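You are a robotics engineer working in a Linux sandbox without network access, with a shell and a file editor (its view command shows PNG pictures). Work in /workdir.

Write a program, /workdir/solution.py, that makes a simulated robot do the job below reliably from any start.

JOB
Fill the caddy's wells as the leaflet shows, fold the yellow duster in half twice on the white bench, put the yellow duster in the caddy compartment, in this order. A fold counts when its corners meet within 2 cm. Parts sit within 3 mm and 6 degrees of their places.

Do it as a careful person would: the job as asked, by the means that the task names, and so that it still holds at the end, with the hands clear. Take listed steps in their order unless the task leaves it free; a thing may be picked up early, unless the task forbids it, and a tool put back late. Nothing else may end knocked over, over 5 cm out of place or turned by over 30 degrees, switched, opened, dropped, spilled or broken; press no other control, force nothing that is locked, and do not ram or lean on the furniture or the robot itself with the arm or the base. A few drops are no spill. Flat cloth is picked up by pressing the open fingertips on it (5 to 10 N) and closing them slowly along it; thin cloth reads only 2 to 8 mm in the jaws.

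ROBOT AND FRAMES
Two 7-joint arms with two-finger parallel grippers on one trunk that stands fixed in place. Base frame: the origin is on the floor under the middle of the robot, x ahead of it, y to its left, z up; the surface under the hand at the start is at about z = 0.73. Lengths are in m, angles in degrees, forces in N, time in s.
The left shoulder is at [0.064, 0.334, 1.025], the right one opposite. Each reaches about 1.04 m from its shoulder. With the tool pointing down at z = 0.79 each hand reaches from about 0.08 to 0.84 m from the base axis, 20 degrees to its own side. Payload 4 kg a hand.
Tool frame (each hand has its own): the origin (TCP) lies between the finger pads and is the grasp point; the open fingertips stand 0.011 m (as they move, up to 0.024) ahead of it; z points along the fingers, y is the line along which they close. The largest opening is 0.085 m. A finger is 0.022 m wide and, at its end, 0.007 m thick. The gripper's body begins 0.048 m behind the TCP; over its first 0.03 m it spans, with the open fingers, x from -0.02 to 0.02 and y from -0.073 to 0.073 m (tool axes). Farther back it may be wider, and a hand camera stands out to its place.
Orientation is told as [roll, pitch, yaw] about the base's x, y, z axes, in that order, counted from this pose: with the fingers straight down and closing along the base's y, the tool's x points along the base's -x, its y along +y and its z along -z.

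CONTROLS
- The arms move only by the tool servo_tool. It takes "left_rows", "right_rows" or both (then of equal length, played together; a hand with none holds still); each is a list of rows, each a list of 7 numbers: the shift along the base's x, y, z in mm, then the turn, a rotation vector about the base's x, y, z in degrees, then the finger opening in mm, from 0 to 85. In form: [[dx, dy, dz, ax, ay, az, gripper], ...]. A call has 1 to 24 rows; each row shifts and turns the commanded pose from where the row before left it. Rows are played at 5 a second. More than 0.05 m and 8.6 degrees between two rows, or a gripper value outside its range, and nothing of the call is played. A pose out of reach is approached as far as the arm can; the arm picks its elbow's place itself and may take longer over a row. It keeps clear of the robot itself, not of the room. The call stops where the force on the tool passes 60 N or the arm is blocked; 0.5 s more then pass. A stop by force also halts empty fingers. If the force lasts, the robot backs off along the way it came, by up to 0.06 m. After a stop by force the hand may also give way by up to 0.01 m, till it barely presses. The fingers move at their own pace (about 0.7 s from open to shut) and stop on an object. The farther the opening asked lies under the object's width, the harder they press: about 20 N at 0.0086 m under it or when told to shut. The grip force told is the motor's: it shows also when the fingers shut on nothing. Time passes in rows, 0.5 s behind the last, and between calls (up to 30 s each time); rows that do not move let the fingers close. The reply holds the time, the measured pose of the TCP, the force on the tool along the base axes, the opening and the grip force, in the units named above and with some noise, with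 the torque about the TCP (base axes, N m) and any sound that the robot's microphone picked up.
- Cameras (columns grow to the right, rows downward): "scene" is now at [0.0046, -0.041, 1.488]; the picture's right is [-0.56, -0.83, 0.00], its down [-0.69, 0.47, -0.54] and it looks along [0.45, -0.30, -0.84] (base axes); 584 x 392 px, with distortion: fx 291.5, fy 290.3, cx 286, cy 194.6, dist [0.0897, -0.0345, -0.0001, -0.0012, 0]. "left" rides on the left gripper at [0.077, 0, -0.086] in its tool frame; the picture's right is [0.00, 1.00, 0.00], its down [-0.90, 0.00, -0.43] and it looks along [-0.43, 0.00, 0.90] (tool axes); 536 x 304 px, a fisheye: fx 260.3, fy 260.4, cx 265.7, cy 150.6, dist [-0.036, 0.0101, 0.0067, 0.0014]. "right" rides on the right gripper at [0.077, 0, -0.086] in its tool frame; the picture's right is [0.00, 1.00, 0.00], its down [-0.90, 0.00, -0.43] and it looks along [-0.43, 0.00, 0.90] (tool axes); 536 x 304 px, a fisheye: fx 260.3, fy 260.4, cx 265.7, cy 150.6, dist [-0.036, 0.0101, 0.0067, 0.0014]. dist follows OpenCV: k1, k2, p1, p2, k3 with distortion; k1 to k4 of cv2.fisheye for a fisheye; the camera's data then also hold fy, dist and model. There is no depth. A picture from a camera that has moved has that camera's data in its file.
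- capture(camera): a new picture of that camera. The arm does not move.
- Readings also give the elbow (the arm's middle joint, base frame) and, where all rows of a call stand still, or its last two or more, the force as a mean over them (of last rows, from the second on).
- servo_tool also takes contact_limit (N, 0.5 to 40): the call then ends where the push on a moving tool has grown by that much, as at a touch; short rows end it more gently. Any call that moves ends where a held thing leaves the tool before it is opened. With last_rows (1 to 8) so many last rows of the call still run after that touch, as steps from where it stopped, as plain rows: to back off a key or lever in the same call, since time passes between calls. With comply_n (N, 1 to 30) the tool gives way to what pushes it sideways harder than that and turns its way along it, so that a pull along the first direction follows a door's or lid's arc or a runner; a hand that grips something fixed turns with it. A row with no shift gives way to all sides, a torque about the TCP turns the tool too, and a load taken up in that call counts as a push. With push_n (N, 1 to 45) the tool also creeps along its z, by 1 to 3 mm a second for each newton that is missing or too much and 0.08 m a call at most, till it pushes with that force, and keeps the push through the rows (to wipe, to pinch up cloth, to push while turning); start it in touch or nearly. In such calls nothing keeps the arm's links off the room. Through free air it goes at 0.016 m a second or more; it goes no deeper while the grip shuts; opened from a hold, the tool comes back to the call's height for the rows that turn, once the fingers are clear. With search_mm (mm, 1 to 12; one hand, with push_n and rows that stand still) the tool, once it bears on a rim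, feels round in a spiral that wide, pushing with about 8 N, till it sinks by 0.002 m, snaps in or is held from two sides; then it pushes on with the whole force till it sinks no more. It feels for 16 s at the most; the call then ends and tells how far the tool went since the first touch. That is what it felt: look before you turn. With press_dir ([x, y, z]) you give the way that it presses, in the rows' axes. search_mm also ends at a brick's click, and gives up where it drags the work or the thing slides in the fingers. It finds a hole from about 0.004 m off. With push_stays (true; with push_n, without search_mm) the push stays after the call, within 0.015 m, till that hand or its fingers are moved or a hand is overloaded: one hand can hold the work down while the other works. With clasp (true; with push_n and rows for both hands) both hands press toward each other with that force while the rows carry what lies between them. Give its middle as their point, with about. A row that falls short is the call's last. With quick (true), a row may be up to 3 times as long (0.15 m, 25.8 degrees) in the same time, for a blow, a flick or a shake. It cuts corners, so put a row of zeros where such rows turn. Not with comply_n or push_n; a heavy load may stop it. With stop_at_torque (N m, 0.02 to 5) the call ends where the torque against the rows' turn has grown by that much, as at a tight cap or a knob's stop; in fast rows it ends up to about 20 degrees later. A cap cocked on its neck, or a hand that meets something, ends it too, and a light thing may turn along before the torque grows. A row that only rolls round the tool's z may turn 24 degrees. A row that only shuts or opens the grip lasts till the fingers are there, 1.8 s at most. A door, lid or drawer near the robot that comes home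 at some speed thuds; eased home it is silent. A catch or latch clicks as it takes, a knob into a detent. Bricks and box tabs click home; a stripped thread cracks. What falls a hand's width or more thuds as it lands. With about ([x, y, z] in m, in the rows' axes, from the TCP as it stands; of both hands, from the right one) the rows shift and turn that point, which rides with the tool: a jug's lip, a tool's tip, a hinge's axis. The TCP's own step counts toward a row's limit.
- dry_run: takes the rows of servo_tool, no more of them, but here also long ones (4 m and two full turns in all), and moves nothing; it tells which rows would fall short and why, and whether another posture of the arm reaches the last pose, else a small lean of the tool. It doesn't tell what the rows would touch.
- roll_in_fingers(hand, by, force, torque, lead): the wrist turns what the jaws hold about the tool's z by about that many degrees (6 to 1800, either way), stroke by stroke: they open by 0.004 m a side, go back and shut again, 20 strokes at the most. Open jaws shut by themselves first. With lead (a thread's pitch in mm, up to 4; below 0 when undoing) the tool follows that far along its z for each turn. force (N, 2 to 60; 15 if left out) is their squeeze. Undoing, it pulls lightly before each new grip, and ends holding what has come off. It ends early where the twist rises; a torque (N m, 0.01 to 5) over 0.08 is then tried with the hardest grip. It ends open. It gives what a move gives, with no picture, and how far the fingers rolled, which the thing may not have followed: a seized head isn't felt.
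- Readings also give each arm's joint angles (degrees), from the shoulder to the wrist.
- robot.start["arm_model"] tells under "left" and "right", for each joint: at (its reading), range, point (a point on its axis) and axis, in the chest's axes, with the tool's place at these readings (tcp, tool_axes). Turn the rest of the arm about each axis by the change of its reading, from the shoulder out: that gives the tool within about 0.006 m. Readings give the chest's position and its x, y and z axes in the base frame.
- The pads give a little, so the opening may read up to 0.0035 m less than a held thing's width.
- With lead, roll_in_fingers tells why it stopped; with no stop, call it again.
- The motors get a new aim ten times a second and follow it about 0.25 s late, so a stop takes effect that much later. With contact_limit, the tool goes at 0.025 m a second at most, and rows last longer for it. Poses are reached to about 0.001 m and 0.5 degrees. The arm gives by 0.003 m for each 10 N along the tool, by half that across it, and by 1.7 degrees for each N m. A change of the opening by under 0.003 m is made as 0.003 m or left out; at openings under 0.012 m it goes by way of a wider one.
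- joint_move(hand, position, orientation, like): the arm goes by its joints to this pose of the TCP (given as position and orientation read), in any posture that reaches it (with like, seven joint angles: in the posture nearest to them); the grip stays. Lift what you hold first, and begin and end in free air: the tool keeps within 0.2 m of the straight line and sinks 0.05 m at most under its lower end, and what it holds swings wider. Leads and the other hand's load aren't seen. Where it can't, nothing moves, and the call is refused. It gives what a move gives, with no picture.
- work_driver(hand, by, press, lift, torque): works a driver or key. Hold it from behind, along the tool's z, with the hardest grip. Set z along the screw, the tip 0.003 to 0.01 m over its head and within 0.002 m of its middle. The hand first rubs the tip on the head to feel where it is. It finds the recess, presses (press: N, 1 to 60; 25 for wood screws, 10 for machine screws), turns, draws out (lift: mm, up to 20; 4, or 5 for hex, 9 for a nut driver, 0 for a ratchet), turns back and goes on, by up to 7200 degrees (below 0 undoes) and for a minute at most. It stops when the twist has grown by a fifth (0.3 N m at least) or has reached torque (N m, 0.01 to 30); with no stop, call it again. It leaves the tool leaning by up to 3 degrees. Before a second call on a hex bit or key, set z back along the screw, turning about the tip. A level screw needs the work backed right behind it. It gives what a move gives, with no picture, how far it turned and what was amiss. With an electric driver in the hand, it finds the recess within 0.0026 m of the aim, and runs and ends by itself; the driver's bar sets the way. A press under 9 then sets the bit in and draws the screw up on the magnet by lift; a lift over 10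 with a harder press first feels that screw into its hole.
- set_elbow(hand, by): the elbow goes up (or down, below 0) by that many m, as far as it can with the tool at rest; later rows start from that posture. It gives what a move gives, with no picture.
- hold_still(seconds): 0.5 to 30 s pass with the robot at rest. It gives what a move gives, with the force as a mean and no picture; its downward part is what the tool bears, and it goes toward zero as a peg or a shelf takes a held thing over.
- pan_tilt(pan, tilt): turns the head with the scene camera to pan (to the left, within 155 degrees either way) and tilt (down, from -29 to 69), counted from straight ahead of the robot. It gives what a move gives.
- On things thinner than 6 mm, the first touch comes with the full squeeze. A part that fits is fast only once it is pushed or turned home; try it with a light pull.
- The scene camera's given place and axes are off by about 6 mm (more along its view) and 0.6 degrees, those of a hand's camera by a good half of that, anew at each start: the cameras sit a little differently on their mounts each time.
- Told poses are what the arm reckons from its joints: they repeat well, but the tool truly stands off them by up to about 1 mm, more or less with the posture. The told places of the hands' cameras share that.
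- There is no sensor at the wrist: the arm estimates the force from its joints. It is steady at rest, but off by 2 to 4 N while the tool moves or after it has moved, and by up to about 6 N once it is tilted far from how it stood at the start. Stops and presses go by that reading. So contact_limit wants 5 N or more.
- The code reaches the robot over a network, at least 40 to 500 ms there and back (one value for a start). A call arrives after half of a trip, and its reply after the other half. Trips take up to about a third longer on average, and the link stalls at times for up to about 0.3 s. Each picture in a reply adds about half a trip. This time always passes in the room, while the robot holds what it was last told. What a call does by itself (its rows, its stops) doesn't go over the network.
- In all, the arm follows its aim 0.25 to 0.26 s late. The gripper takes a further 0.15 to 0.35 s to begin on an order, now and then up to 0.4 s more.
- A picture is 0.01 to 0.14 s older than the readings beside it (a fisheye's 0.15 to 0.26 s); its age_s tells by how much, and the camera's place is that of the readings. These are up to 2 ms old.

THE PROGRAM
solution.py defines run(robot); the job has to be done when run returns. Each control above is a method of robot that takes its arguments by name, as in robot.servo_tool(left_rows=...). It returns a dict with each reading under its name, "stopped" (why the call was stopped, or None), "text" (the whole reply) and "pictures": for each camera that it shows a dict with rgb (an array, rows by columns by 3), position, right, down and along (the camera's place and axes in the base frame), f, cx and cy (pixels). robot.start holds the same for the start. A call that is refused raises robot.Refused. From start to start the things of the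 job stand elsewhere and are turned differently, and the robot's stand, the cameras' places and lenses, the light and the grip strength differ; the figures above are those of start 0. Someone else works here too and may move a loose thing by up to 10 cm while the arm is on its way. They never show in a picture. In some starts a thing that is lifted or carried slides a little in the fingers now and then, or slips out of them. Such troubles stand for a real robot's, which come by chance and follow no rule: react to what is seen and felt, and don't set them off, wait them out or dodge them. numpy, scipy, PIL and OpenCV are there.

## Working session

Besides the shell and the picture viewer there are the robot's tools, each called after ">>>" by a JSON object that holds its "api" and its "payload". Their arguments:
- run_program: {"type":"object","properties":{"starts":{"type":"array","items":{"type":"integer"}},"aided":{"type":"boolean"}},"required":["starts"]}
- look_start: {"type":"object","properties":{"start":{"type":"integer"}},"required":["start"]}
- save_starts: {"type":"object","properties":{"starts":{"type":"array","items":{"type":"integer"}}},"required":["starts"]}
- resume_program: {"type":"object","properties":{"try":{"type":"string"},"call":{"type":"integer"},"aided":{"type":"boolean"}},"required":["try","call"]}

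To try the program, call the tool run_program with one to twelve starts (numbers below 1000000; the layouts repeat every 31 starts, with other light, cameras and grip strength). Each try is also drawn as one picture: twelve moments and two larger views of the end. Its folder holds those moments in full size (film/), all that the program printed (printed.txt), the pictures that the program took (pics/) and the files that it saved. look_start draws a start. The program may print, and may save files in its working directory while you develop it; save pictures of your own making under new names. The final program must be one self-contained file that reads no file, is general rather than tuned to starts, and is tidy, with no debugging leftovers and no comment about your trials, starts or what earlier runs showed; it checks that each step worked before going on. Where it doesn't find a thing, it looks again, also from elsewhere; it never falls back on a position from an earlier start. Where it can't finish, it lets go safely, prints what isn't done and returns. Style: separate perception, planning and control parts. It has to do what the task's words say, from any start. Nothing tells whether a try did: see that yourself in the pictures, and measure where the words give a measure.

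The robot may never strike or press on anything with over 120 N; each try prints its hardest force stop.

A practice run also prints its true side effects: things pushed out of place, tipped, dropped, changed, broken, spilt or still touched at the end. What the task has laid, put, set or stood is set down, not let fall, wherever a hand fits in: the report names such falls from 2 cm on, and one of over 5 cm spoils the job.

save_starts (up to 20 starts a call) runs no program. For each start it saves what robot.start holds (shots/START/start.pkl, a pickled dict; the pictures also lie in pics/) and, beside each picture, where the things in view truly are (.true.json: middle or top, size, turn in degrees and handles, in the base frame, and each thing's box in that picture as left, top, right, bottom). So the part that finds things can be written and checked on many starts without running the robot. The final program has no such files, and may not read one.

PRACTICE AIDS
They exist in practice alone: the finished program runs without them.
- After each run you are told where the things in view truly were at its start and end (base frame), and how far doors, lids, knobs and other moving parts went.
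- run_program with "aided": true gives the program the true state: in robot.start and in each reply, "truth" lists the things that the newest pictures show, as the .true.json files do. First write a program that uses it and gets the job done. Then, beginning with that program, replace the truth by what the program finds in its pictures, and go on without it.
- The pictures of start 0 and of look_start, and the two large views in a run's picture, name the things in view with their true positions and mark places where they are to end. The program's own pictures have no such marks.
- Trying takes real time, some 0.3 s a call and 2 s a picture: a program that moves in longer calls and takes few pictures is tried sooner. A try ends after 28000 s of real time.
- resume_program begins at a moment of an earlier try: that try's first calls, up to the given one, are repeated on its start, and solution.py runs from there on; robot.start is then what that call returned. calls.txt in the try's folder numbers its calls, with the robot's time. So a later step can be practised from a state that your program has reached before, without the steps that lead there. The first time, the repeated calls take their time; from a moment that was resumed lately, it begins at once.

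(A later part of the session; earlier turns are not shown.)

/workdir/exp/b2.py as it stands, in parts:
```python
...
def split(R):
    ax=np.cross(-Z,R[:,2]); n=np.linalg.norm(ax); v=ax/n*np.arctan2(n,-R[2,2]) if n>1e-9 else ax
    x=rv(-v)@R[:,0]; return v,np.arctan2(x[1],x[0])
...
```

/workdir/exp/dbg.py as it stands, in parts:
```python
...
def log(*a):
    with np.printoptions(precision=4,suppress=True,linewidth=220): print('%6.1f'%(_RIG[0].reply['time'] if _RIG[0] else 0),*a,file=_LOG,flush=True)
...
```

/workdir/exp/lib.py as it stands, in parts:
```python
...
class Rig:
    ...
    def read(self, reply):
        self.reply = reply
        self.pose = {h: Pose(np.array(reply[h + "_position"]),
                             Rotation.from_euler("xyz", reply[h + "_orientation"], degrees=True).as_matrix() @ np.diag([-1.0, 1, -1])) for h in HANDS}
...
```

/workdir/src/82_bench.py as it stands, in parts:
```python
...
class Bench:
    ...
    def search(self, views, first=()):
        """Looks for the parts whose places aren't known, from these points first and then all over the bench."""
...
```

```bash
cd /workdir; cut -c1-220 runs/054_start670/log.txt | sed -n '/MOVE blue/,$p' | head -40; cat src/85_fill.py
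```

```text
 197.7 MOVE blue polish bottle True left 0.8 0 [  65.   53.   44.   76.  -37.   66. -117.]
 202.8 TRAVEL 164 left [0.449 0.203 0.849] 0 138 [  52.   36.   51.  112.  -37.   50. -101.] AWRY
 204.9 TAKE blue polish bottle 0.62 [ 0.6479 -0.4572  0.0339]
 218.4 STOP 175 servo_tool stopped in row 17 (left hand): the held thing left the tool; the commanded pose is now the measured one
 222.4 SETBACK the left hand did not get there: stopped in row 17 (left hand): the held thing left the tool; the commanded pose is now the measured one
 222.4 TRAVEL 175 left [ 0.454 -0.091  0.836] 0 -153 [ 30.  51. -33.  76.  28.  62. 124.] 
 222.4 SOUND 176 ['heard: thud, thud']
 232.7 TRAVEL 180 left [0.415 0.238 0.92 ] 0 -25 [ 14.  17.  -1. 112.   0.  51.  25.] 
 235.5 TRAVEL 183 left [0.485 0.167 0.92 ] 0 -19 [20. 27. -0. 96. -0. 57. 20.] 
 238.5 TRAVEL 186 left [0.408 0.16  0.92 ] 0 -14 [ 24.  19.  -1. 109.   0.  52.  14.] 
 242.9 TRAVEL 189 left [0.691 0.043 0.92 ] 4 -16 [24. 58. -0. 36.  0. 82. 16.] 
 246.2 TRAVEL 192 left [0.584 0.149 0.92 ] 0 -21 [18. 39. -2. 75.  1. 66. 21.] 
 250.0 TRAVEL 195 left [0.556 0.319 0.92 ] 0 -39 [ 1. 32.  0. 88. -0. 60. 39.] 
 253.5 TRAVEL 198 left [0.464 0.241 0.92 ] 0 -28 [ 11.  22.  -2. 104.   1.  54.  27.] 
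 257.0 TRAVEL 201 left [0.372 0.149 0.92 ] 0 -10 [ 26.  16.  -5. 113.   2.  50.   8.] 
 260.8 TRAVEL 204 left [ 0.443 -0.021  0.92 ] 0 2 [39. 35. -6. 82.  4. 63. -5.] 
 264.6 TRAVEL 207 left [ 0.585 -0.091  0.92 ] 0 -1 [37. 58. -5. 36.  4. 85.  0.] 
 269.0 TRAVEL 210 left [ 0.712 -0.247  0.92 ] 36 1 [40. 63. -4. 36.  5. 44. -3.] 
 274.2 TRAVEL 214 left [ 0.832 -0.126  0.92 ] 42 -9 [29. 65. -5. 35.  6. 38.  7.] 
 279.1 TRAVEL 217 left [0.549 0.085 0.92 ] 0 -13 [22. 38. -7. 76.  4. 66. 10.] 
 284.3 TRAVEL 220 left [0.605 0.383 0.998] 0 -86 [-13.  36. -14.  66.   8.  79.  80.] 
 289.8 TRAVEL 223 left [0.323 0.099 0.92 ] 0 1 [ 28.  16. -16. 114.   5.  50.  -7.] 
 290.8 SETBACK not found: blue polish bottle
 290.8 EXC e 2797, in worked |     step(*arguments) |     ~~~~^^^^^^^^^^^^ |   File "solution.py", line 2170, in fill_all |     self.fill(part) |     ~~~~~~~~~^^^^^^ |   File "solution.py", line 2197, in fill |     bench
 295.3 TRAVEL 226 left [0.308 0.112 1.   ] 0 -80 [ 14.   8. -30. 108.   4.  65.  76.] 
 295.3 SWING left [ 14.   8. -30. 108.   4.  65.  76.]
 298.9 SWUNG left [-26.   7. -18. 108.   3.  65.  77.]
 298.9 END cpu 29
# --------------------------------------------------------------------------------------
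# Control: filling the wells
# --------------------------------------------------------------------------------------

TOUCH = 6.0
SIGHT_HEIGHT = 0.022
SEAT_PLAY = 0.005
LABEL_PLAY = np.radians(3)


class Filler:
    """Moves the parts, one transfer at a time.

    `engaged` tells whether the fingers are down round a part, `hold` its pose in the tool frame once they
    grip it, and `span` its width between them.
    """

    def __init__(self, bench):
        self.bench, self.rig, self.scene = bench, bench.rig, bench.scene
        self.part = self.hand = self.hold = self.span = None
        self.engaged = False

    def fill_all(self):
        for part in self.bench.survey():
            self.fill(part)
            if part.label and not self.face_label(part):
                print(f"{part.name}: its label could not be turned to the front")

    def check_all(self):
        """Sees that all parts still sit in their wells."""
        bench, scene = self.bench, self.scene
        unseen = dict(enumerate(scene.filled))
        for spot in ((0.03, 0.0), (0.09, 0.07), (0.09, -0.07), (0.15, 0.0)):
            view = bench.look_over(place(scene.caddy, [*spot, 0.0]), 0.89)
            bench.follow_caddy(view)
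            unseen = {well: part for well, part in unseen.items() if not is_seated([view], scene, part, well)}
            if not unseen:
                return
        raise Setback("no longer seen in its well: " + ", ".join(part.name for part in unseen.values()))

    def fill(self, part):
        """Puts a part in the next well. After a setback it looks for the part anew, after every second one for all loose parts."""
        bench, scene, setbacks = self.bench, self.scene, 0
        for _ in range(16):
            self.part = part
            try:
                self.carry_out(self.choose(part))
            except Setback as setback:
                print(f"{self.part.name}: {setback}")
                self.get_rid()
                setbacks += 1
                bench.look_again(self.part, everything=setbacks % 2 == 0)
                if length(scene.parts[part].p - scene.next_seat().p) < 0.006:
                    self.confirm(part, bench.look_over(scene.parts[part].p, 0.86))
            if part in scene.filled:
                return
            if setbacks > 6:
                break
        raise Setback(f"the {part.name} would not go into its well")

    def hands(self):
        return Hands({hand: wrist_roll(hand, self.rig.aim[hand]) for hand in HANDS},
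                     {hand: 1.0 * (hand != self.bench.hand) + 0.5 * (hand not in self.bench.calibrated) for hand in HANDS})

    def choose(self, part):
        """The cheapest next transfer that the robot expects to be able to follow."""
        rig, bench = self.rig, self.bench
        for transfer in next_transfers(self.scene, part, self.hands())[:16]:
            hand, load = transfer.hand, (transfer.part, hold_of(transfer.pick, self.scene.parts[transfer.part]))
            opening = opening_for(span_of(*load), FINGER_PLAY)
            bench.use(hand)
            bench.turn_to(hand, transfer.pick.p)
            there = bench.way(hand, rig.aim[hand], transfer.pick, rig.last_joint(hand), opening)
            onward = bench.way(hand, transfer.pick, transfer.put, wrist_roll(hand, transfer.pick), opening, load)
            away = [moved(transfer.put, UP * 0.05)]
            if there and onward and rig.would_reach({hand: there}) and rig.would_reach({hand: there + onward + away}):
                return transfer
        raise Setback("there is no way to take it")

    def carry_out(self, transfer):
        self.part, self.hand = transfer.part, transfer.hand
        if not self.take(transfer.pick):
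            return
        self.rig.shift([self.hand], UP * 0.012, 0.006)
        self.check_grip()
        if transfer.to_well:
            self.insert(transfer.put)
            self.let_go()
            if not self.confirm(self.part, self.rig.look(self.hand)):
                raise Setback("it does not sit in its well")
        else:
            self.set_down(transfer.put)
            self.let_go()
            self.check_put()

    def over(self, tool):
        """The tool raised so that its fingertips are clear of the part."""
        top = place(self.scene.parts[self.part], part_skin(self.part, 0.008))[:, 2].max()
        lowest = place(tool, hand_skin(opening_for(self.span, FINGER_PLAY)))[:, 2].min()
        return moved(tool, UP * (top + 0.012 - lowest))

    def take(self, pick):
        """Grips the part, unless it stands a little otherwise than was planned for."""
        rig, scene, part, hand = self.rig, self.scene, self.part, self.hand
        planned = scene.parts[part]
        self.span = span_of(part, hold_of(pick, planned))
        self.bench.travel(hand, self.over(pick), opening_for(self.span, FINGER_PLAY))
        pose, score = check_part([rig.look(hand)], scene, part, planned)
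        log('TAKE',part.name,round(score,2),(pose.p-planned.p)*1000)
        if score < LIKELY:
            raise Setback("it is not where it was seen")
        scene.parts[part] = pose = settled(scene, part, pose)
        shift = level(middle_of(part, pose) - middle_of(part, planned))
        if length(shift) > 0.004 or pose.R[:, 2] @ planned.R[:, 2] < np.cos(np.radians(7)):
            return False
        aim = rig.corrected(hand, moved(pick, shift))
        rig.move({hand: self.over(aim)})
        self.engaged = True
        if rig.move({hand: aim}, 0.005, contact_limit=TOUCH + 1):
            if rig.pose[hand].p[2] > pick.p[2] + 0.002:
                raise Setback("the fingers met something on the way down")
            rig.shift([hand], UP * 0.003)
        rig.grip([hand], 0.0, 1)
        rig.rest()
        self.hold = hold_of(rig.pose[hand], pose)
        self.check_grip()
        return True

    def holds(self):
        return self.hold is not None and -0.008 < self.rig.width(self.hand) - self.span < 0.002

    def check_grip(self):
        if not self.holds():
            raise Setback("it is not in the fingers")

    def carry_to(self, tool):
        """Takes the part to a pose of the tool and looks how it lies in the fingers and where the caddy is.

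        Tells whether both are about as they were thought to be.
        """
        rig, scene, part, hand, before = self.rig, self.scene, self.part, self.hand, self.hold
        self.bench.travel(hand, tool, load=(part, before))
        self.check_grip()
        view = rig.look(hand)
        hold, share = find_held(view.without(scene.bodies(without=[part])), part, before)
        if share < 0.28:
            raise Setback("it could not be made out in the fingers")
        self.hold, scene.parts[part] = hold, compose(view.tool, hold)
        astray = self.bench.follow_caddy(view) if view.camera.R[2, 2] < -0.6 else 0.0
        log('SIGHT',round(share,2),(hold.p-before.p)*1000,round(hold_tilt(hold)-hold_tilt(before),1),round(astray*1000,1),rig.width(hand))
        return astray < 0.005 and length(hold.p - before.p) < 0.006 and abs(hold_tilt(hold) - hold_tilt(before)) < 7

    def new_put(self, into):
        clearance, roll = Clearance(self.scene, self.part), wrist_roll(self.hand, self.rig.aim[self.hand])
        cost, put = best_put(clearance, into(clearance), self.hand, self.hold, roll)
        if not np.isfinite(cost):
            raise Setback("it can't be set down as it lies in the fingers")
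        return put

    def set_down(self, put):
        """Lowers the part in the compartment until that bears it."""
        for _ in range(3):
            if self.carry_to(moved(put, UP * SIGHT_HEIGHT)):
                break
            put = self.new_put(into_compartment)
        self.lower(SIGHT_HEIGHT + 0.01)
        self.check_grip()
        self.scene.parts[self.part] = compose(self.rig.pose[self.hand], self.hold)

    def lower(self, most):
        """Down until something bears the hand, and back till it barely presses."""
        if self.rig.shift([self.hand], -UP * most, 0.0025, contact_limit=TOUCH):
            self.rig.shift([self.hand], UP * 0.001)

    def insert(self, put):
        """Sights the part on its well and lowers it; where it lands on the rim, it is felt into the well."""
        rig, scene, part, hand = self.rig, self.scene, self.part, self.hand

        def at(height):
            return tool_for(self.hold, moved(scene.next_seat(), UP * (WELL_DEPTH + height)), swing_and_twist(put.R)[1])

        def way_left():
            return compose(rig.pose[hand], self.hold).p[2] - scene.next_seat().p[2]

        for _ in range(5):
            if not self.carry_to(at(SIGHT_HEIGHT)):
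                put = self.new_put(into_well)
                continue
            rig.move({hand: rig.corrected(hand, at(0.005))}, 0.01)
            rig.shift([hand], -UP * (WELL_DEPTH + 0.01), 0.0025, contact_limit=TOUCH + 1)
            log('DOWN',(compose(rig.pose[hand], self.hold).p-scene.next_seat().p)@tool_frame(at(0).R[:,0])*1000,rig.force(hand))
            for enough, feeling in ((0.003, {}), (SEAT_PLAY, {}), (SEAT_PLAY, {"search_mm": 2.5})):
                if way_left() > enough:
                    rig.press([hand], 8, rows=8, **feeling)
                    log('FELT',feeling,(compose(rig.pose[hand], self.hold).p-scene.next_seat().p)@tool_frame(at(0).R[:,0])*1000,rig.force(hand))
            self.check_grip()
            if way_left() <= SEAT_PLAY:
                rig.shift([hand], UP * 0.001)
                scene.parts[part] = scene.next_seat()
                return
            rig.shift([hand], UP * (max(WELL_DEPTH - way_left(), 0.0) + 0.008), 0.004)
        raise Setback("it would not go into its well")

    def let_go(self):
        """Opens the fingers and raises them clear of the part."""
        rig, hand = self.rig, self.hand
        if not self.engaged:
            return
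        if rig.opening[hand] == 0.0:
            rig.grip([hand], opening_for(self.span, RELEASE_PLAY), 1)
        self.hold, self.engaged = None, False
        rig.settle(hand)
        rig.move({hand: leaned_into_reach(hand, rig.aim[hand].p + UP * 0.065, rig.aim[hand].R)}, 0.015)

    def get_rid(self):
        """Frees the hand: what it holds is set down in the compartment, or failing that right under it."""
        if self.holds():
            try:
                self.set_down(self.new_put(into_compartment))
            except Setback:
                self.lower(0.15 if self.holds() else 0.0)
        self.let_go()

    def check_put(self):
        """Sees that the part is where it was put in the compartment."""
        scene, part = self.scene, self.part
        views = [self.rig.look(self.hand), self.bench.look_over(middle_of(part, scene.parts[part]))]
        pose, score = check_part(views, scene, part, scene.parts[part])
        log('PUT',part.name,round(score,2),(pose.p-scene.parts[part].p)*1000)
        if score < LIKELY:
            raise Setback("it is not where it was put")
        scene.parts[part] = settled(scene, part, pose)

    def confirm(self, part, view):
        """Counts the part as done if the view shows it seated in the next well."""
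        scene, well = self.scene, len(self.scene.filled)
        self.bench.follow_caddy(view)
        if is_seated([view], scene, part, well):
            scene.filled.append(part)
            scene.parts[part] = scene.seat(well)
        return part in scene.filled

    def label_error(self, part):
        """By how much a seated part's label is turned from the front, as seen from the side of the empty wells."""
        bench, scene, well = self.bench, self.scene, self.scene.filled.index(part)
        label = place(scene.seat(well), UP * part.label[1])
        its_end = scene.caddy.R @ along(np.pi + LABEL_ARC / 2)
        view = bench.look_over(label, label[2], (-0.055, 0.0, 0.05), its_end)
        bench.follow_caddy(view)
        return label_turn(view.without(scene.bodies(without=scene.filled)), part, scene.seat(well))

    def face_label(self, part):
        """Turns a seated part, stroke by stroke, until its label is to the front; tells whether it is."""
        for _ in range(6):
            try:
                error = self.label_error(part)
                log('LABEL', part.name, round(np.degrees(error)), label_truth(part))
                if abs(error) < LABEL_PLAY:
                    return True
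                self.twist(twists(self.scene, part, -error, self.hands()))
            except Setback as setback:
                print(f"{part.name}: {setback}")
                self.let_go()
        return False

    def twist(self, options):
        if not options:
            raise Setback("there is no room to turn it")
        _, self.part, _, self.hand, pick, put = options[0]
        log('TWIST', self.hand, round(options[0].cost, 1), round(np.degrees(turn_vector(put.R @ pick.R.T)[2])), round(np.degrees(np.arcsin(pick.R[2, 0]))))
        self.bench.use(self.hand)
        if self.take(pick):
            aim = self.rig.aim[self.hand]
            self.rig.move({self.hand: Pose(aim.p, put.R @ pick.R.T @ aim.R)})
            log('TWISTED', self.rig.force(self.hand))
            self.let_go()
```

View /workdir/runs/054_start670/film.png

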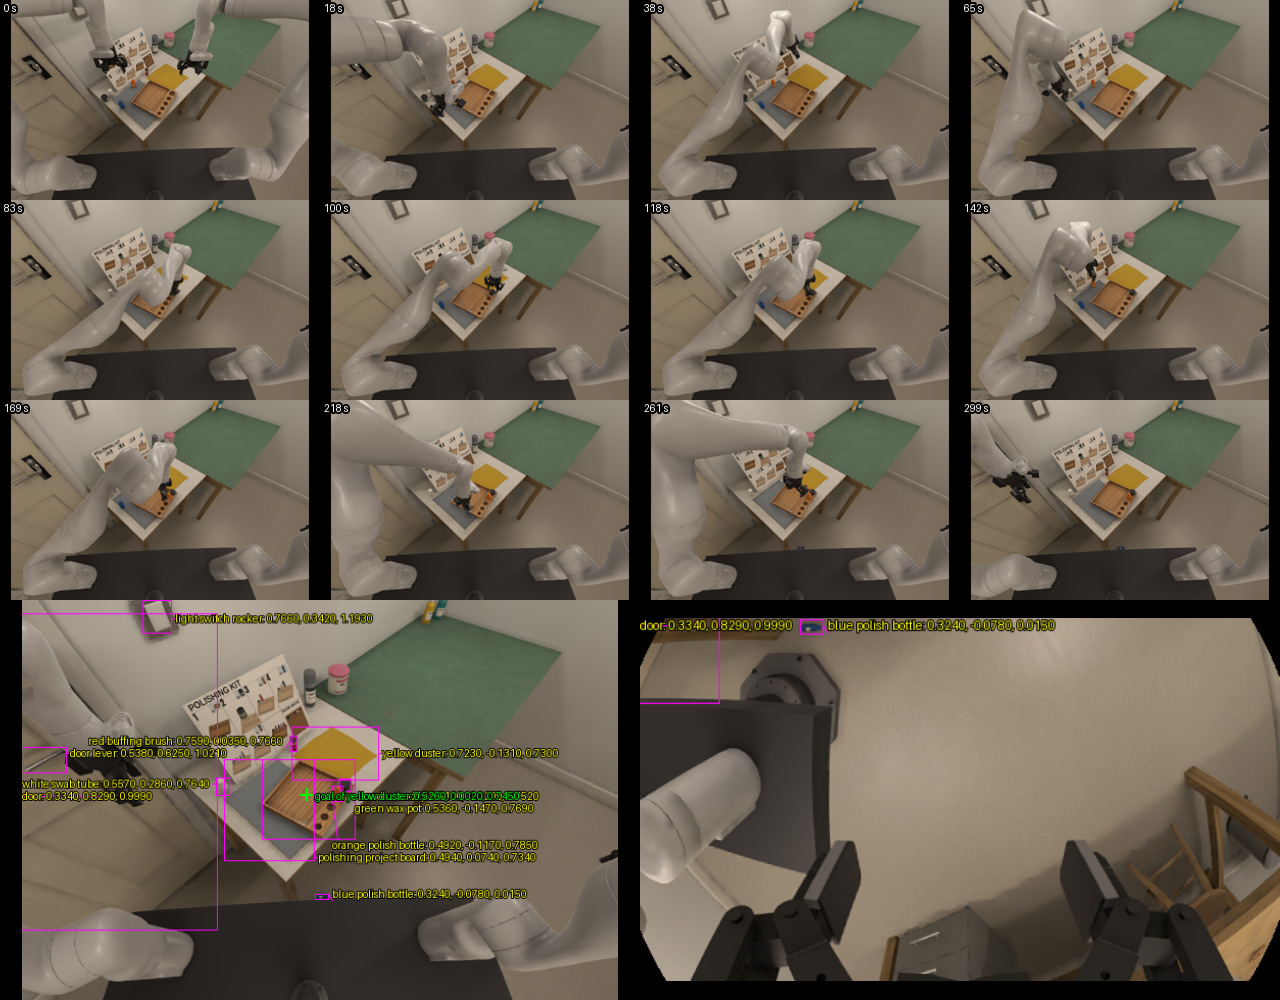

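```bash
cd /workdir; cat src/70_route.py src/72_grasp.py
```

```text
# --------------------------------------------------------------------------------------
# Planning: free space and routes
# --------------------------------------------------------------------------------------

ROW_SHIFT, ROW_TURN = 0.04, np.radians(8)
TRAVEL_MARGIN, SLIDE_ROOM = 0.012, 0.014
# How far from the wall behind the bench the hand is planned to work, and how near it may pass.
WALL_ROOM, WALL_PASS = 0.03, 0.024
PARKED = np.radians(70)


class Terrain:
    """How high everything on and around the bench stands, with a margin beside and over each thing."""

    def __init__(self, scene, margin, headroom, without=None, wall=WALL_ROOM):
        self.grid = Grid(scene.bench, (-0.5, 0.35), (-0.5, 0.5), 0.002)
        self.margin = margin
        self.height = scene.ground(self.grid.points, margin) + headroom
        x, y, _ = np.moveaxis(local_to(scene.leaflet, self.grid.points), -1, 0)
        slope = BENCH_TOP + (x + margin + 0.004) / np.tan(LEAFLET_LEAN)
        self._raise(y < LEAFLET_WIDTH / 2 + 2 * margin + 0.004, np.minimum(slope, BENCH_TOP + LEAFLET_HEIGHT))
        self._raise(self.grid.local[..., 0] > BENCH_DEPTH / 2 - wall, 3.0)
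        for part, pose in scene.parts.items():
            if part is not without:
                self._add_part(part, pose)
        if scene.missing():
            self._raise(True, CADDY_FLOOR + max(map(height_of, PARTS)) + headroom)

    def _raise(self, where, height):
        self.height = np.maximum(self.height, np.where(where, height, 0.0))

    def _add_part(self, part, pose):
        points = place(pose, part_skin(part, 0.0015))
        tops = np.zeros(self.grid.shape, np.float32)
        np.maximum.at(tops, self.grid.cells(points), points[:, 2] + self.margin)
        size = 2 * max(round(self.margin / self.grid.cell), 1) + 1
        self._raise(True, cv2.dilate(tops, cv2.getStructuringElement(cv2.MORPH_ELLIPSE, (size, size))))

    def lift(self, pose, skin):
        """How far these points of a tool at this pose must rise to be clear; below 0 if they are."""
        points = place(pose, skin)
        return float(np.max(self.height[self.grid.cells(points)] - points[:, 2]))


def turning(hand, start, goal, joint):
    """The tool's axes from share 0 to share 1 of a move, the way round that spares the last joint."""
    (swing, twist), (end_swing, _) = swing_and_twist(start.R), swing_and_twist(goal.R)
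    roll = joint + wrap(wrist_roll(hand, start) - joint)
    bearing = wrap(heading(shoulder_to_wrist(hand, goal)) - heading(shoulder_to_wrist(hand, start)))
    by = wrist_roll(hand, goal) - roll + bearing
    if abs(wrap(by)) < 0.4:
        by = wrap(by)
    return (lambda share: turn(swing + (end_swing - swing) * share) @ tool_frame(along(twist + by * share)),
            np.hypot(length(end_swing - swing), by))


def rows_between(a, b, step=ROW_SHIFT):
    return int(max(length(b.p - a.p) / step, length(turn_vector(b.R @ a.R.T)) / ROW_TURN) / 1.04) + 1


def poses_between(a, b, count):
    """Evenly from after a up to b."""
    by = turn_vector(b.R @ a.R.T)
    return [Pose(a.p + (b.p - a.p) * share, turn(by * share) @ a.R) for share in np.arange(1, count + 1) / count]


def in_rows(poses, step=ROW_SHIFT):
    """The way through these nearby poses, after the first, cut into rows."""
    return [row for a, b in zip(poses, poses[1:]) for row in poses_between(a, b, rows_between(a, b, step))]


def playable(starts, tracks):
    """Lists of (pose, opening) by hand, made equally long, with every step that is too long for a row cut up."""
    rows, lasts = {hand: [] for hand in tracks}, dict(starts)
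    for k in range(max(map(len, tracks.values()))):
        goals = {hand: track[min(k, len(track) - 1)] for hand, track in tracks.items()}
        count = max(rows_between(lasts[hand], pose) for hand, (pose, _) in goals.items())
        for hand, (pose, opening) in goals.items():
            rows[hand] += [(row, opening) for row in poses_between(lasts[hand], pose, count)]
            lasts[hand] = pose
    return rows


def route(terrain, hand, start, goal, skin, joint):
    """Up, across and down from start to goal, as low and as directly as the terrain allows."""
    axes, angle = turning(hand, start, goal, joint)
    inward = -terrain.grid.frame.R[:, 0]
    aside = np.cross(UP, unit(level(goal.p - start.p) + 1e-6))
    middle = (start.p + goal.p) / 2
    options = []
    for via in [middle, middle + 0.07 * aside, middle - 0.07 * aside, middle + 0.2 * inward,
                start.p + 0.12 * inward, goal.p + 0.12 * inward, start.p + 0.25 * inward, goal.p + 0.25 * inward]:
        marks = np.cumsum([0.0, length(via - start.p) + 1e-6, length(goal.p - via) + 1e-6])
        count = int(max(marks[2] / ROW_SHIFT, angle / ROW_TURN)) + 1
        shares = np.linspace(0, 1, 2 * count + 1)
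        points = np.column_stack([np.interp(shares * marks[2], marks, xs) for xs in zip(start.p, via, goal.p)])
        poses = [leaned_into_reach(hand, point, axes(share)) for point, share in zip(points, shares)]
        lifts = ndimage.maximum_filter1d([max(terrain.lift(pose, skin), 0.0) for pose in poses], 5)
        options.append((0.01 * count + 0.2 * marks[2] + 4 * lifts.max(), lifts[::2], poses[::2]))
        if lifts.max() <= max(lifts[0], lifts[-1]) < 0.1:
            break
    _, lifts, poses = min(options, key=lambda option: option[0])
    if lifts.max() > 0.35:
        return None
    across = [leaned_into_reach(hand, pose.p + UP * lift, pose.R) for pose, lift in zip(poses, lifts)]
    rise = [start] + [moved(start, UP * lifts[0])] * (2 if lifts[0] > 0.002 else 0)
    fall = [moved(goal, UP * lifts[-1])] * (2 if lifts[-1] > 0.002 else 0) + [goal]
    return in_rows(rise + across[1:-1] + fall)


def stand_by(hand, bench, bearing):
    """A pose near the shoulder, as nearly at this bearing from it as keeps it well away from the wall behind the bench."""
    for angle in bearing - SIDE[hand] * np.radians(np.arange(0, 100, 10)):
        point = level(SHOULDER[hand] + 0.33 * along(angle), 1.0)
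        if local_to(bench, point)[0] < 0.06:
            break
    return Pose(point, tool_frame(along(angle - SIDE[hand] * 1.4)))
# --------------------------------------------------------------------------------------
# Planning: taking a part and setting it down
# --------------------------------------------------------------------------------------

FINGER_PLAY = 0.006
RELEASE_PLAY = 0.004
BARE_FOOT = 0.0245
HEADINGS = np.radians(np.arange(0, 360, 10))
MARGIN_COSTS = ((0.010, 0.0), (0.007, 0.6), (0.004, 2.5), (0.002, 8.0))
TIGHT = 3.0
GRIP_PLACES = ((0.0, 0.0), (8.0, -0.14), (8.0, 0.14), (8.0, -0.25))
Transfer = namedtuple("Transfer", "cost part to_well hand pick put")


class Hands(namedtuple("Hands", "rolls efforts")):
    """By hand: how its wrist is rolled, and what it costs to bring it to the work."""

    def cost(self, hand, pose):
        return self.efforts[hand] + 0.15 * abs(wrist_roll(hand, pose) - self.rolls[hand])


def by_ends(hold):
    return abs(hold.R[1, 2]) > 0.7


def span_of(part, hold):
    """How wide a held part is between the pads."""
    return height_of(part) if by_ends(hold) else 2 * radius_of(part)


def opening_for(span, play):
    return round(min(span + 2 * play, WIDE_OPEN), 4)


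def reach_down(span, R):
    """How far the fingertips reach under the TCP when they hold something this wide."""
    return fingertip(span - 0.004) * abs(R[2, 2]) + FINGER_HALF_WIDTH * abs(R[2, 0]) + span / 2 * abs(R[2, 1])


def over_ground(scene, point, R, span):
    """The tool aimed at a point of a lying part, as deep as the ground allows."""
    height = max(scene.ground(point) + 0.0025, point[2] - 0.02) + reach_down(span, R)
    return Pose(point + R[:, 2] * (height - point[2]) / R[2, 2], R)


def picks(scene, part, pose, higher=0.0):
    """Tool poses that hold the part as it stands or lies, in groups that hold it the same way.

    `higher` moves the grip from its usual place toward the part's top.
    """
    span = 2 * radius_of(part)
    if is_lying(pose):
        waist = place(pose, UP * (part.waist + higher))
        for sign, tilt in itertools.product((1, -1), range(-60, 61, 10)):
            yield [over_ground(scene, waist, tool_frame(sign * pose.R[:, 2], tilt), span)]
        return
    standing = pose if pose.R[2, 2] > 0 else flipped(part, pose)
    for tilt in (0, 6, -6, 12, -12, 20, -20, 30, -30, 45, -45):
        middle = UP * (BARE_FOOT + higher + reach_down(span, tool_frame(along(0.0), tilt)))
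        tools = [compose(standing, Pose(middle, tool_frame(along(angle), tilt))) for angle in HEADINGS]
        yield [tool for tool in tools if abs(tool.R[2, 1]) < 0.2]


def end_picks(scene, part, pose):
    """Tool poses that hold a lying part by its two ends, for where it lies too close along something."""
    axis = pose.R[:, 2]
    if abs(axis[2]) < 0.4:
        for y, tilt, aside in itertools.product((axis, -axis), np.radians(range(-45, 46, 15)), (0.0, 0.004, -0.004)):
            x = turn(axis * tilt) @ unit(np.cross(UP, y))
            R = np.column_stack([x, y, np.cross(x, y)])
            yield [over_ground(scene, middle_of(part, pose) + aside * x, R, height_of(part))]


def hold_of(tool, pose):
    """The part's pose in the tool frame once the pads have centred it."""
    hold = compose(inverse(tool), pose)
    if by_ends(hold):
        return hold
    axis = unit(hold.R[:, 2] * [1, 0, 1])
    return Pose(hold.p * [1, 0, 1], np.column_stack([np.cross([0, 1, 0], axis), [0, 1, 0], axis]))


def hold_tilt(hold):
    """By how many degrees the tool is tilted when the held part is upright."""
    return 90.0 if by_ends(hold) else np.degrees(np.arctan2(hold.R[0, 2], -hold.R[2, 2]))


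def tool_for(hold, pose, angle):
    """The tool pose that stands a held part on this pose, with the camera toward `angle`."""
    return compose(Pose(pose.p, turn(UP * (angle + np.pi))), inverse(hold))


class Clearance:
    """What it costs to come down on a pose with the fingers round a part."""

    def __init__(self, scene, part):
        self.scene, self.part = scene, part
        self.terrains = [(Terrain(scene, margin, 0.001, part), cost) for margin, cost in MARGIN_COSTS]

    def cost(self, hand, pose, hold, play):
        if not (can_take(hand, pose) and in_reach(hand, moved(pose, UP * 0.05))):
            return np.inf
        skin = hand_skin(opening_for(span_of(self.part, hold), play))
        cramped = 120 * max(CLEAR_OF_CHEST - place(pose, -UP * WRIST_BACK)[0], 0.0)
        return cramped + next((cost for terrain, cost in self.terrains if terrain.lift(pose, skin) <= 0), np.inf)


def into_well(clearance):
    """Ends of a transfer with the part in the next well, best where the neighbours don't hide the well."""
    scene = clearance.scene
    filled_side = scene.caddy.R[:, 1] * bool(scene.filled)

    def puts(hold):
        if abs(hold_tilt(hold)) < 21:
            for angle in HEADINGS:
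                yield (1.5 * max(along(angle) @ filled_side, 0) + 0.06 * max(hold_tilt(hold), 0),
                       tool_for(hold, scene.next_seat(), angle))

    return puts


def into_compartment(clearance):
    """Ends of a transfer with the part on a free spot of the compartment.

    It is stood upright if the hold allows that, else laid so that it can be stood up next. The middle is
    kept for parts that lie.
    """
    scene, part = clearance.scene, clearance.part
    others = [pose.p for other, pose in scene.parts.items() if other is not part and other not in scene.filled]
    spots = [(-0.025, 0.0), (-0.025, 0.04), (-0.025, -0.04)] if is_lying(scene.parts[part]) else [
        (-0.083, 0.083), (-0.083, -0.083), (-0.083, 0.0), (-0.02, 0.083), (-0.02, -0.083)]
    spots = [level(place(scene.caddy, [*spot, 0.0]), CADDY_FLOOR) for spot in spots]
    spots = [spot for spot in spots if all(length(spot - other) > 0.07 for other in others)][:3]

    @functools.lru_cache(maxsize=None)
    def standing_up(spot, degrees):
        laid = lying_pose(part, spots[spot], np.radians(degrees), CADDY_FLOOR)
        holds = [(pick, hold_of(pick, laid)) for pick, in picks(scene, part, laid)]
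        return min([6.0] + [clearance.cost(hand, pick, hold, FINGER_PLAY) for pick, hold in holds
                            if abs(hold_tilt(hold)) < 51 for hand in HANDS])

    def puts(hold):
        tilt = hold_tilt(hold)
        for (number, spot), angle in itertools.product(enumerate(spots), HEADINGS[::2]):
            if abs(tilt) < 61:
                yield 4.0 + 0.0008 * tilt ** 2, tool_for(hold, upright(*spot, 0.0), angle)
            elif abs(abs(tilt) - 90) < 46:
                R = tool_frame(along(angle), tilt - np.sign(tilt) * 90)
                yield (11.0 + standing_up(number, round(np.degrees(heading(R @ hold.R[:, 2])))),
                       Pose(spot + UP * radius_of(part) - R @ middle_of(part, hold), R))

    return puts


def best_put(clearance, target, hand, hold, roll):
    """The cost and the tool pose of the best of a target's ends for a held part, from this roll of the wrist."""
    ends = [(extra + clearance.cost(hand, tool, hold, RELEASE_PLAY) + 0.15 * abs(wrist_roll(hand, tool) - roll), tool)
            for extra, tool in target(hold)]
    return min(ends, key=lambda option: option[0], default=(np.inf, None))


def transfers(clearance, groups, to_well, hands):
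    """Ways to move a part into the next well, or else the compartment, one for each hand and group of picks."""
    part, found = clearance.part, []
    target = into_well(clearance) if to_well else into_compartment(clearance)
    for group, hand in itertools.product(groups, HANDS):
        hold = hold_of(group[0], clearance.scene.parts[part])
        cost, pick = min(((clearance.cost(hand, tool, hold, FINGER_PLAY) + hands.cost(hand, tool), tool) for tool in group),
                         key=lambda option: option[0])
        if np.isfinite(cost):
            extra, put = best_put(clearance, target, hand, hold, wrist_roll(hand, pick))
            found.append(Transfer(cost + extra + 0.04 * lean_of(pick), part, to_well, hand, pick, put))
    return [transfer for transfer in found if np.isfinite(transfer.cost)]


def twists(scene, part, by, hands):
    """Ways to turn a part in its well by an angle, or by as much of it as its neighbours and the wrist allow."""
    clearance, seat, step, found = Clearance(scene, part), scene.parts[part], HEADINGS[1], []
    shoulder = max(height for radius, height in part.profile if radius == radius_of(part))
    for group, hand in itertools.product(picks(scene, part, seat, shoulder - 0.014 - BARE_FOOT), HANDS):
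        hold = hold_of(group[0], seat)
        costs = np.array([clearance.cost(hand, tool, hold, FINGER_PLAY) for tool in group])
        for first, pick in enumerate(group):
            worst = np.maximum.accumulate(costs[(first + np.arange(int(abs(by) / step) + 2) * int(np.sign(by))) % len(group)])
            steps = np.sum(worst < TIGHT) - 1
            if steps > 0 and lean_of(pick) < 21:
                angle = np.clip(by, -steps * step, steps * step)
                cost = worst[steps] + 3.0 * (angle != by) + 3.0 * abs(by - angle) + 0.2 * lean_of(pick) + hands.cost(hand, pick)
                found.append(Transfer(cost, part, True, hand, pick, Pose(pick.p, turn(UP * angle) @ pick.R)))
    return sorted(found, key=lambda transfer: transfer.cost)


def dearer(options, extra):
    return [transfer._replace(cost=transfer.cost + extra) for transfer in options if np.isfinite(extra)]


def cheapest(options):
    return min((transfer.cost for transfer in options), default=np.inf)


def own_transfers(scene, part, hands):
    """Ways to take a part to the next well or by way of the compartment, with unusual grips only where it needs them."""
    clearance, pose, seat = Clearance(scene, part), scene.parts[part], scene.next_seat()
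    later = min(best_put(clearance, into_well(clearance), hand, hold_of(group[0], seat), hands.rolls[hand])[0]
                for group in picks(scene, part, seat) for hand in HANDS)
    grips = [(extra, picks(scene, part, pose, share * height_of(part))) for extra, share in GRIP_PLACES]
    for extra, groups in grips + [(8.0, end_picks(scene, part, pose))]:
        groups = list(groups)
        options = transfers(clearance, groups, True, hands) + dearer(transfers(clearance, groups, False, hands), later)
        if options:
            return dearer(options, extra)
    return []


def next_transfers(scene, part, hands):
    """The best next moves toward putting a part in its well: its own, or first taking away a neighbour of it or of the well."""
    options, ends = own_transfers(scene, part, hands), np.array([scene.parts[part].p, scene.next_seat().p])
    for other, pose in scene.parts.items():
        if cheapest(options) > TIGHT and other not in (part, *scene.filled) and length(ends - pose.p).min() < 0.15:
            cleared = copy.copy(scene)
            cleared.parts = {**scene.parts, other: moved(pose, -UP)}
            options += dearer(transfers(Clearance(scene, other), picks(scene, other, pose), False, hands),
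                              min(cheapest(own_transfers(cleared, part, hands)), 40.0 + length(ends - pose.p).min()))
    return sorted(options, key=lambda transfer: transfer.cost)
```

```bash
cd /workdir; cat > tmp/r1.py <<'E'
import glob,re,sys,numpy as np
R=[]
for f in sorted(sum([glob.glob('runs/%s_*/log.txt'%r) for r in sys.argv[1:]],[])):
    L=open(f).read().split('\n'); mv=False
    for k,l in enumerate(L):
        if ' MOVE ' in l: mv=True
        if ' TWIST ' in l: mv=False
        if ' TAKE ' in l and mv:
            a=[x for x in L[:k] if ' TRAVEL ' in x][-1]; nx=[x for x in L[k+1:k+4] if ' TRAVEL ' in x]
            if not nx or any(' MOVE ' in x for x in L[k+1:k+2]): continue
            g=lambda x:int(re.search(r'\] (\d+) (-?\d+) \[',x).group(2))
            R.append(abs(g(a)-g(nx[0])))
            if any('left the tool' in x for x in L[k+1:k+4]): print(f,R[-1],round(float(L[k+1].split()[0])-float(l.split()[0]),1),L[k+1][:60])
print(len(R),np.histogram(R,[0,15,30,60,90,135,180,240,360]))
E
python3 tmp/r1.py 044 045 046 048 049 050 053 054; python3 tmp/f3.py 054; grep -h -E "CLAMP" runs/054_*/log.txt
```

```text
054 667 ask 22 dip 92 side 22 low 4.9 d 0.731 grip 19.5 w Non h [25 25] shift [9 8] over [ 5.  -4.5] bot 4.0  12 top 18 
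054 682 ask 12 dip 46 side 12 low 5.3 d 0.669 grip 20.0 w Non h [16 16] shift [3 3] over [ 1.5 -4.5] bot 0.5  15 top 15 
054 683 ask 12 dip 43 side 13 low 5.1 d 0.695 grip 19.0 w Non h [13 18] shift [3 3] over [ 6. -1.] bot 0.0  11 top 17 
054 684 ask 22 dip 75 side 22 low 5.6 d 0.729 grip 19.0 w Non h [26 21] shift [5 5] over [1.  1.5] bot 1.0  9 top 18 
054 685 ask 22 dip 94 side 22 low 4.6 d 0.726 grip 15.0 w Non h [26 25] shift [9 7] over [3.5 1. ] bot 0.0  9 top 17 
054 686 ask 12 dip 79 side 12 low 4.8 d 0.712 grip 19.0 w Non h [20 20] shift [4 4] over [2.5 0.5] bot 2.5  9 top 17 
054 689 ask 12 dip 75 side 12 low 5.1 d 0.727 grip 20.0 w Non h [24 21] shift [5 5] over [1. 1.] bot 1.5  9 top 16 
054 690 ask 22 dip 80 side 23 low 6.6 d 0.726 grip 22.5 w Non h [28 21] shift [9 5] over [3.5 2.5] bot 2.5  9 top 18 
054 692 ask 22 dip 87 side 22 low 6.0 d 0.734 grip 20.0 w Non h [28 23] shift [8 8] over [5. 0.] bot 1.0  9 top 17 
054 696 ask 12 dip 76 side 13 low 4.3 d 0.710 grip 20.0 w Non h [17 20] shift [3 4] over [0.5 1.5] bot 6.5  12 top 17 
054 699 ask 12 dip 43 side 14 low 5.2 d 0.694 grip 20.0 w Non h [13 17] shift [2 2] over [2.  1.5] bot -0.5  8 top 17 
 797.3 CLAMP None 2.0 [ 0.9 -2.   6.3] 0.5971339347456167
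 876.9 CLAMP None 3.2 [ 0.  -2.6  5.9] 1.24351856764925
 577.0 CLAMP None 2.0 [1.5 1.3 0.9] 0.31847172584997835
 650.1 CLAMP None 3.7 [2.5 0.2 4. ] 2.144315270195496
 800.0 CLAMP None 1.9 [0.  1.5 0.4] 0.6878499363474654
 890.9 CLAMP None 3.0 [-1.2  1.6  3.9] 1.342555297441529
 603.1 CLAMP None 2.1 [ 2.7 -0.6  1.9] 0.38708598437450564
 674.7 CLAMP None 3.3 [3.  0.3 2.9] 1.705643662707066
 650.8 CLAMP None 2.0 [1.4 0.5 4.6] 0.6327015592873646
 750.0 CLAMP None 3.2 [ 1.  -0.2  6.8] 2.5931069742415116
 634.0 CLAMP None 2.0 [ 2.  -0.6  2.8] 0.14406952499588857
 707.9 CLAMP None 3.5 [-0.7 -0.7  3.8] 0.653798617673777
 588.4 CLAMP None 1.9 [-2.3 -0.6  2.3] 0.5597373564889252
 665.6 CLAMP None 3.0 [-1.4 -0.6  3.6] 1.0473009930060766
 616.0 CLAMP None 2.0 [ 0.1 -0.6  1.4] 0.36250790444968434
 694.2 CLAMP None 3.2 [-0.9 -0.3  1.1] 0.4944182638889716
 709.6 CLAMP None 2.0 [-2.3 -1.  -0.2] 0.6653856438590113
 787.3 CLAMP None 3.1 [-0.6 -1.7  1.9] 1.10353299642626
 867.9 CLAMP None 1.9 [ 0.5 -0.2  5.6] 0.1633160797657213
 957.3 CLAMP None 2.8 [ 1.7 -2.3  4.5] 2.382233456763935
 699.1 CLAMP None 1.9 [-1.   1.4  1.2] 0.6688733011074016
 778.5 CLAMP None 3.2 [-1.1  2.7  3.7] 1.7268691413596697Traceback (most recent call last):
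  File "/workdir/tmp/r1.py", line 9, in <module>
    a=[x for x in L[:k] if ' TRAVEL ' in x][-1]; nx=[x for x in L[k+1:k+4] if ' TRAVEL ' in x]
      ~~~~~~~~~~~~~~~~~~~~~~~~~~~~~~~~~~~~~^^^^
IndexError: list index out of range
```

```bash
cd /workdir; python3 tmp/r1.py 048 049 050 053 054; grep -c "left the tool" runs/04[4-9]*/printed.txt runs/05*/printed.txt runs/03[4-8]*/printed.txt | grep -v ":0"; ls -d runs/04[4-9]* runs/05* runs/03[4-8]* | wc -l; grep -h "REL laid2\|REL fold2\|REL end" runs/054_start682/log.txt
```

```text
runs/048_start613/log.txt 1 9.0   83.3 STOP 57 servo_tool stopped in row 5 (left hand): the 
runs/049_start617/log.txt 2 7.3   83.7 STOP 60 servo_tool stopped in row 7 (left hand): the 
runs/049_start617/log.txt 7 8.7  257.4 STOP 189 servo_tool stopped in row 5 (left hand): the
runs/054_start670/log.txt 291 13.5  218.4 STOP 175 servo_tool stopped in row 17 (left hand): th
runs/054_start696/log.txt 13 10.7  547.8 STOP 301 servo_tool stopped in row 13 (left hand): th
286 (array([170,  41,  32,  10,  15,  10,   5,   3]), array([  0,  15,  30,  60,  90, 135, 180, 240, 360]))
runs/044_start376/printed.txt:1
runs/044_start386/printed.txt:1
runs/044_start396/printed.txt:2
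runs/045_start447/printed.txt:1
runs/046_start440/printed.txt:1
runs/048_start613/printed.txt:1
runs/049_start617/printed.txt:2
runs/054_start670/printed.txt:1
runs/054_start696/printed.txt:1
143
 589.7 REL laid2 (-69 -212 16) (-69 -211 1) (-71 -200 1) (-74 -204 16) max 19 top 24 
 599.2 REL fold2 (-66 -214 2) (-69 -211 1) (-71 -200 1) (-71 -206 3) max 15 top 15 
 683.3 REL end (-233 102 17) (-225 105 16) (-216 104 16) (-226 111 18) max 17 top 36 
```

```bash
cd /workdir; for d in runs/053_* runs/054_*; do echo $(basename $d) $(grep -E "REL (swung)" $d/log.txt | sed 's/.*gap/gap/') $(grep -E "REL (pinched)" $d/log.txt | sed 's/.*top [0-9]*//' | tail -1) $(grep -E "REL (fold2|twisted|end)" $d/log.txt | sed 's/.*max \([0-9]*\).*/\1/'); done; grep -E "REL|FLANKS|CORNER" runs/054_start682/log.txt; cat tmp/f3.py
```

```text
053_start612 gap 9 [105, 110, 111, 110] 10 10 10
053_start626 gap 10 [102, 111, 111, 107] 9 9 10
053_start656 gap 12 [104, 109, 111, 108] 11 10 11
053_start660 gap 14 [105, 110, 111, 109] 11 11 10
053_start662 gap 10 [105, 108, 111, 108] 13 12 14
053_start663 gap 11 [106, 108, 111, 109] 13 11 9
053_start664 gap 11 [104, 111, 111, 109] 10 12 11
053_start666 gap 11 [105, 109, 110, 110] 10 10 12
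053_start667 gap 9 [105, 109, 112, 108]
053_start669 gap 10 [105, 110, 112, 108] 9 10 11
053_start670 gap 9 [106, 110, 108, 109] 9 9
053_start671 gap 8 [103, 111, 111, 109] 9 10 10
054_start667 gap 8 [105, 109, 111, 108] 12 13 14
054_start670
054_start682 gap 12 [105, 109, 111, 109] 15 15 17
054_start683 gap 7 [107, 106, 111, 109] 11 10 12
054_start684 gap 10 [107, 106, 110, 109] 9 9 9
054_start685 gap 9 [105, 111, 112, 107] 9 11 11
054_start686 gap 9 [105, 109, 111, 109] 9 11 11
054_start689 gap 9 [104, 112, 112, 107] 9 9 10
054_start690 gap 13 [103, 111, 111, 107] 9 10 8
054_start692 gap 9 [106, 108, 110, 110] 9 10 9
054_start696 gap 11 [101, 111, 112, 107] 12 12 11
054_start699 gap 10 [105, 108, 110, 109] 8 10 11
 444.2 REL dragged (-273 47 1) (-297 -202 1) (-46 -228 1) (-23 21 1) max 357 top 2 
 467.0 REL flat (-273 47 1) (-297 -202 1) (-46 -228 1) (-23 21 1) max 357 top 2 
 483.2 FLANKS [105.5 105.  109.5 106. ]
 483.2 REL pinched (-256 44 1) (-280 -204 1) (-61 -226 1) (-43 23 1) max 333 top 17 [105, 109, 111, 109]
 512.8 REL fold1 (-286 -84 1) (-282 -334 1) (-265 -336 1) (-277 -87 1) max 253 top 21 gap 17
 535.2 REL swung (-295 -212 1) (-45 -206 1) (-45 -194 1) (-293 -203 1) max 251 top 20 gap 12
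 559.4 REL dragged (-325 -212 -2) (-75 -212 1) (-73 -200 1) (-323 -203 -3) max 252 top 14 
 570.3 REL low (-325 -212 -2) (-75 -212 1) (-73 -200 1) (-323 -203 -3) max 252 top 14 
 577.0 REL clamped (-325 -212 4) (-75 -212 1) (-74 -200 1) (-323 -202 3) max 251 top 14 
 584.2 CORNER (-75 -211) (-75 -212) [ 0.5649 -0.6016  0.    ]
 584.2 REL arch (-179 -211 113) (-75 -212 1) (-74 -200 1) (-195 -204 114) max 166 top 114 
 589.7 REL laid2 (-69 -212 16) (-69 -211 1) (-71 -200 1) (-74 -204 16) max 19 top 24 
 599.2 REL fold2 (-66 -214 2) (-69 -211 1) (-71 -200 1) (-71 -206 3) max 15 top 15 
 629.0 REL twisted (-324 -109 0) (-321 -112 -1) (-318 -123 -2) (-318 -116 2) max 15 top 14 
 643.6 REL low (-324 -109 0) (-321 -112 -1) (-318 -123 -2) (-318 -116 2) max 15 top 14 
 650.1 REL clamped (-321 -108 10) (-318 -112 8) (-316 -122 6) (-317 -117 9) max 15 top 15 
 655.3 REL hang3 (-224 -106 158) (-225 -110 154) (-225 -120 156) (-223 -115 155) max 14 top 158 
 672.5 REL laid (-236 119 39) (-229 120 35) (-219 119 35) (-227 121 37) max 17 top 39 
 683.3 REL end (-233 102 17) (-225 105 16) (-216 104 16) (-226 111 18) max 17 top 36 
from plan import *
import re
def corners(l): return np.array([list(map(int,m.split())) for m in re.findall(r'\((-?\d+ -?\d+ -?\d+)\)',l)])
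for run in sys.argv[1:]:
  for s in starts_of(run):
    L=open(f'runs/{run}_start{s}/log.txt').read().split('\n'); g=lambda t:next((l for l in L if 'REL '+t+' ' in l),None)
    if not g('fold2') or not g('laid2'): continue
    a,b,c0=corners(g('laid2')),corners(g('fold2')),corners(g('clamped')); t=float(g('laid2').split()[0]); top=np.argsort(c0[:,0])[:2]; bot=np.argsort(c0[:,0])[2:]
    for f in sorted(glob.glob(f'runs/{run}_start{s}/v_*right.pkl'))[::-1]:
        d=pickle.load(open(f,'rb'))
        if abs(d['time']-t)<.06: break
    P=Pose(*d['tool']); B=tframe(tab.truth(s%31)['white bench']); z=P.R[:,2]@B.R
    fc=next(l for l in L if 'FACES' in l); ask=re.search(r', (\d+)\)',fc)[1]
    print(run,s,'ask',ask,'dip %d'%np.degrees(np.arctan2(-z[2],-z[0])),'side %d'%np.degrees(np.arcsin(z[1])),'low %.1f'%((lowest(P,.003)-.73)*1000),'d %.3f'%length(shoulder_to_wrist('right',moved(P,B.R[:,0]*.04))),
      'grip',-304-c0[top,0].mean(),'w',next(l for l in L if 'CLAMP ' in l).split()[2][:3],'h',a[top,2],'shift',(b-a)[top,0],'over',(b[top].mean(0)-b[bot].mean(0))[:2],'bot',(b-c0)[bot,1].mean(),g('fold2').split('max')[1])
```

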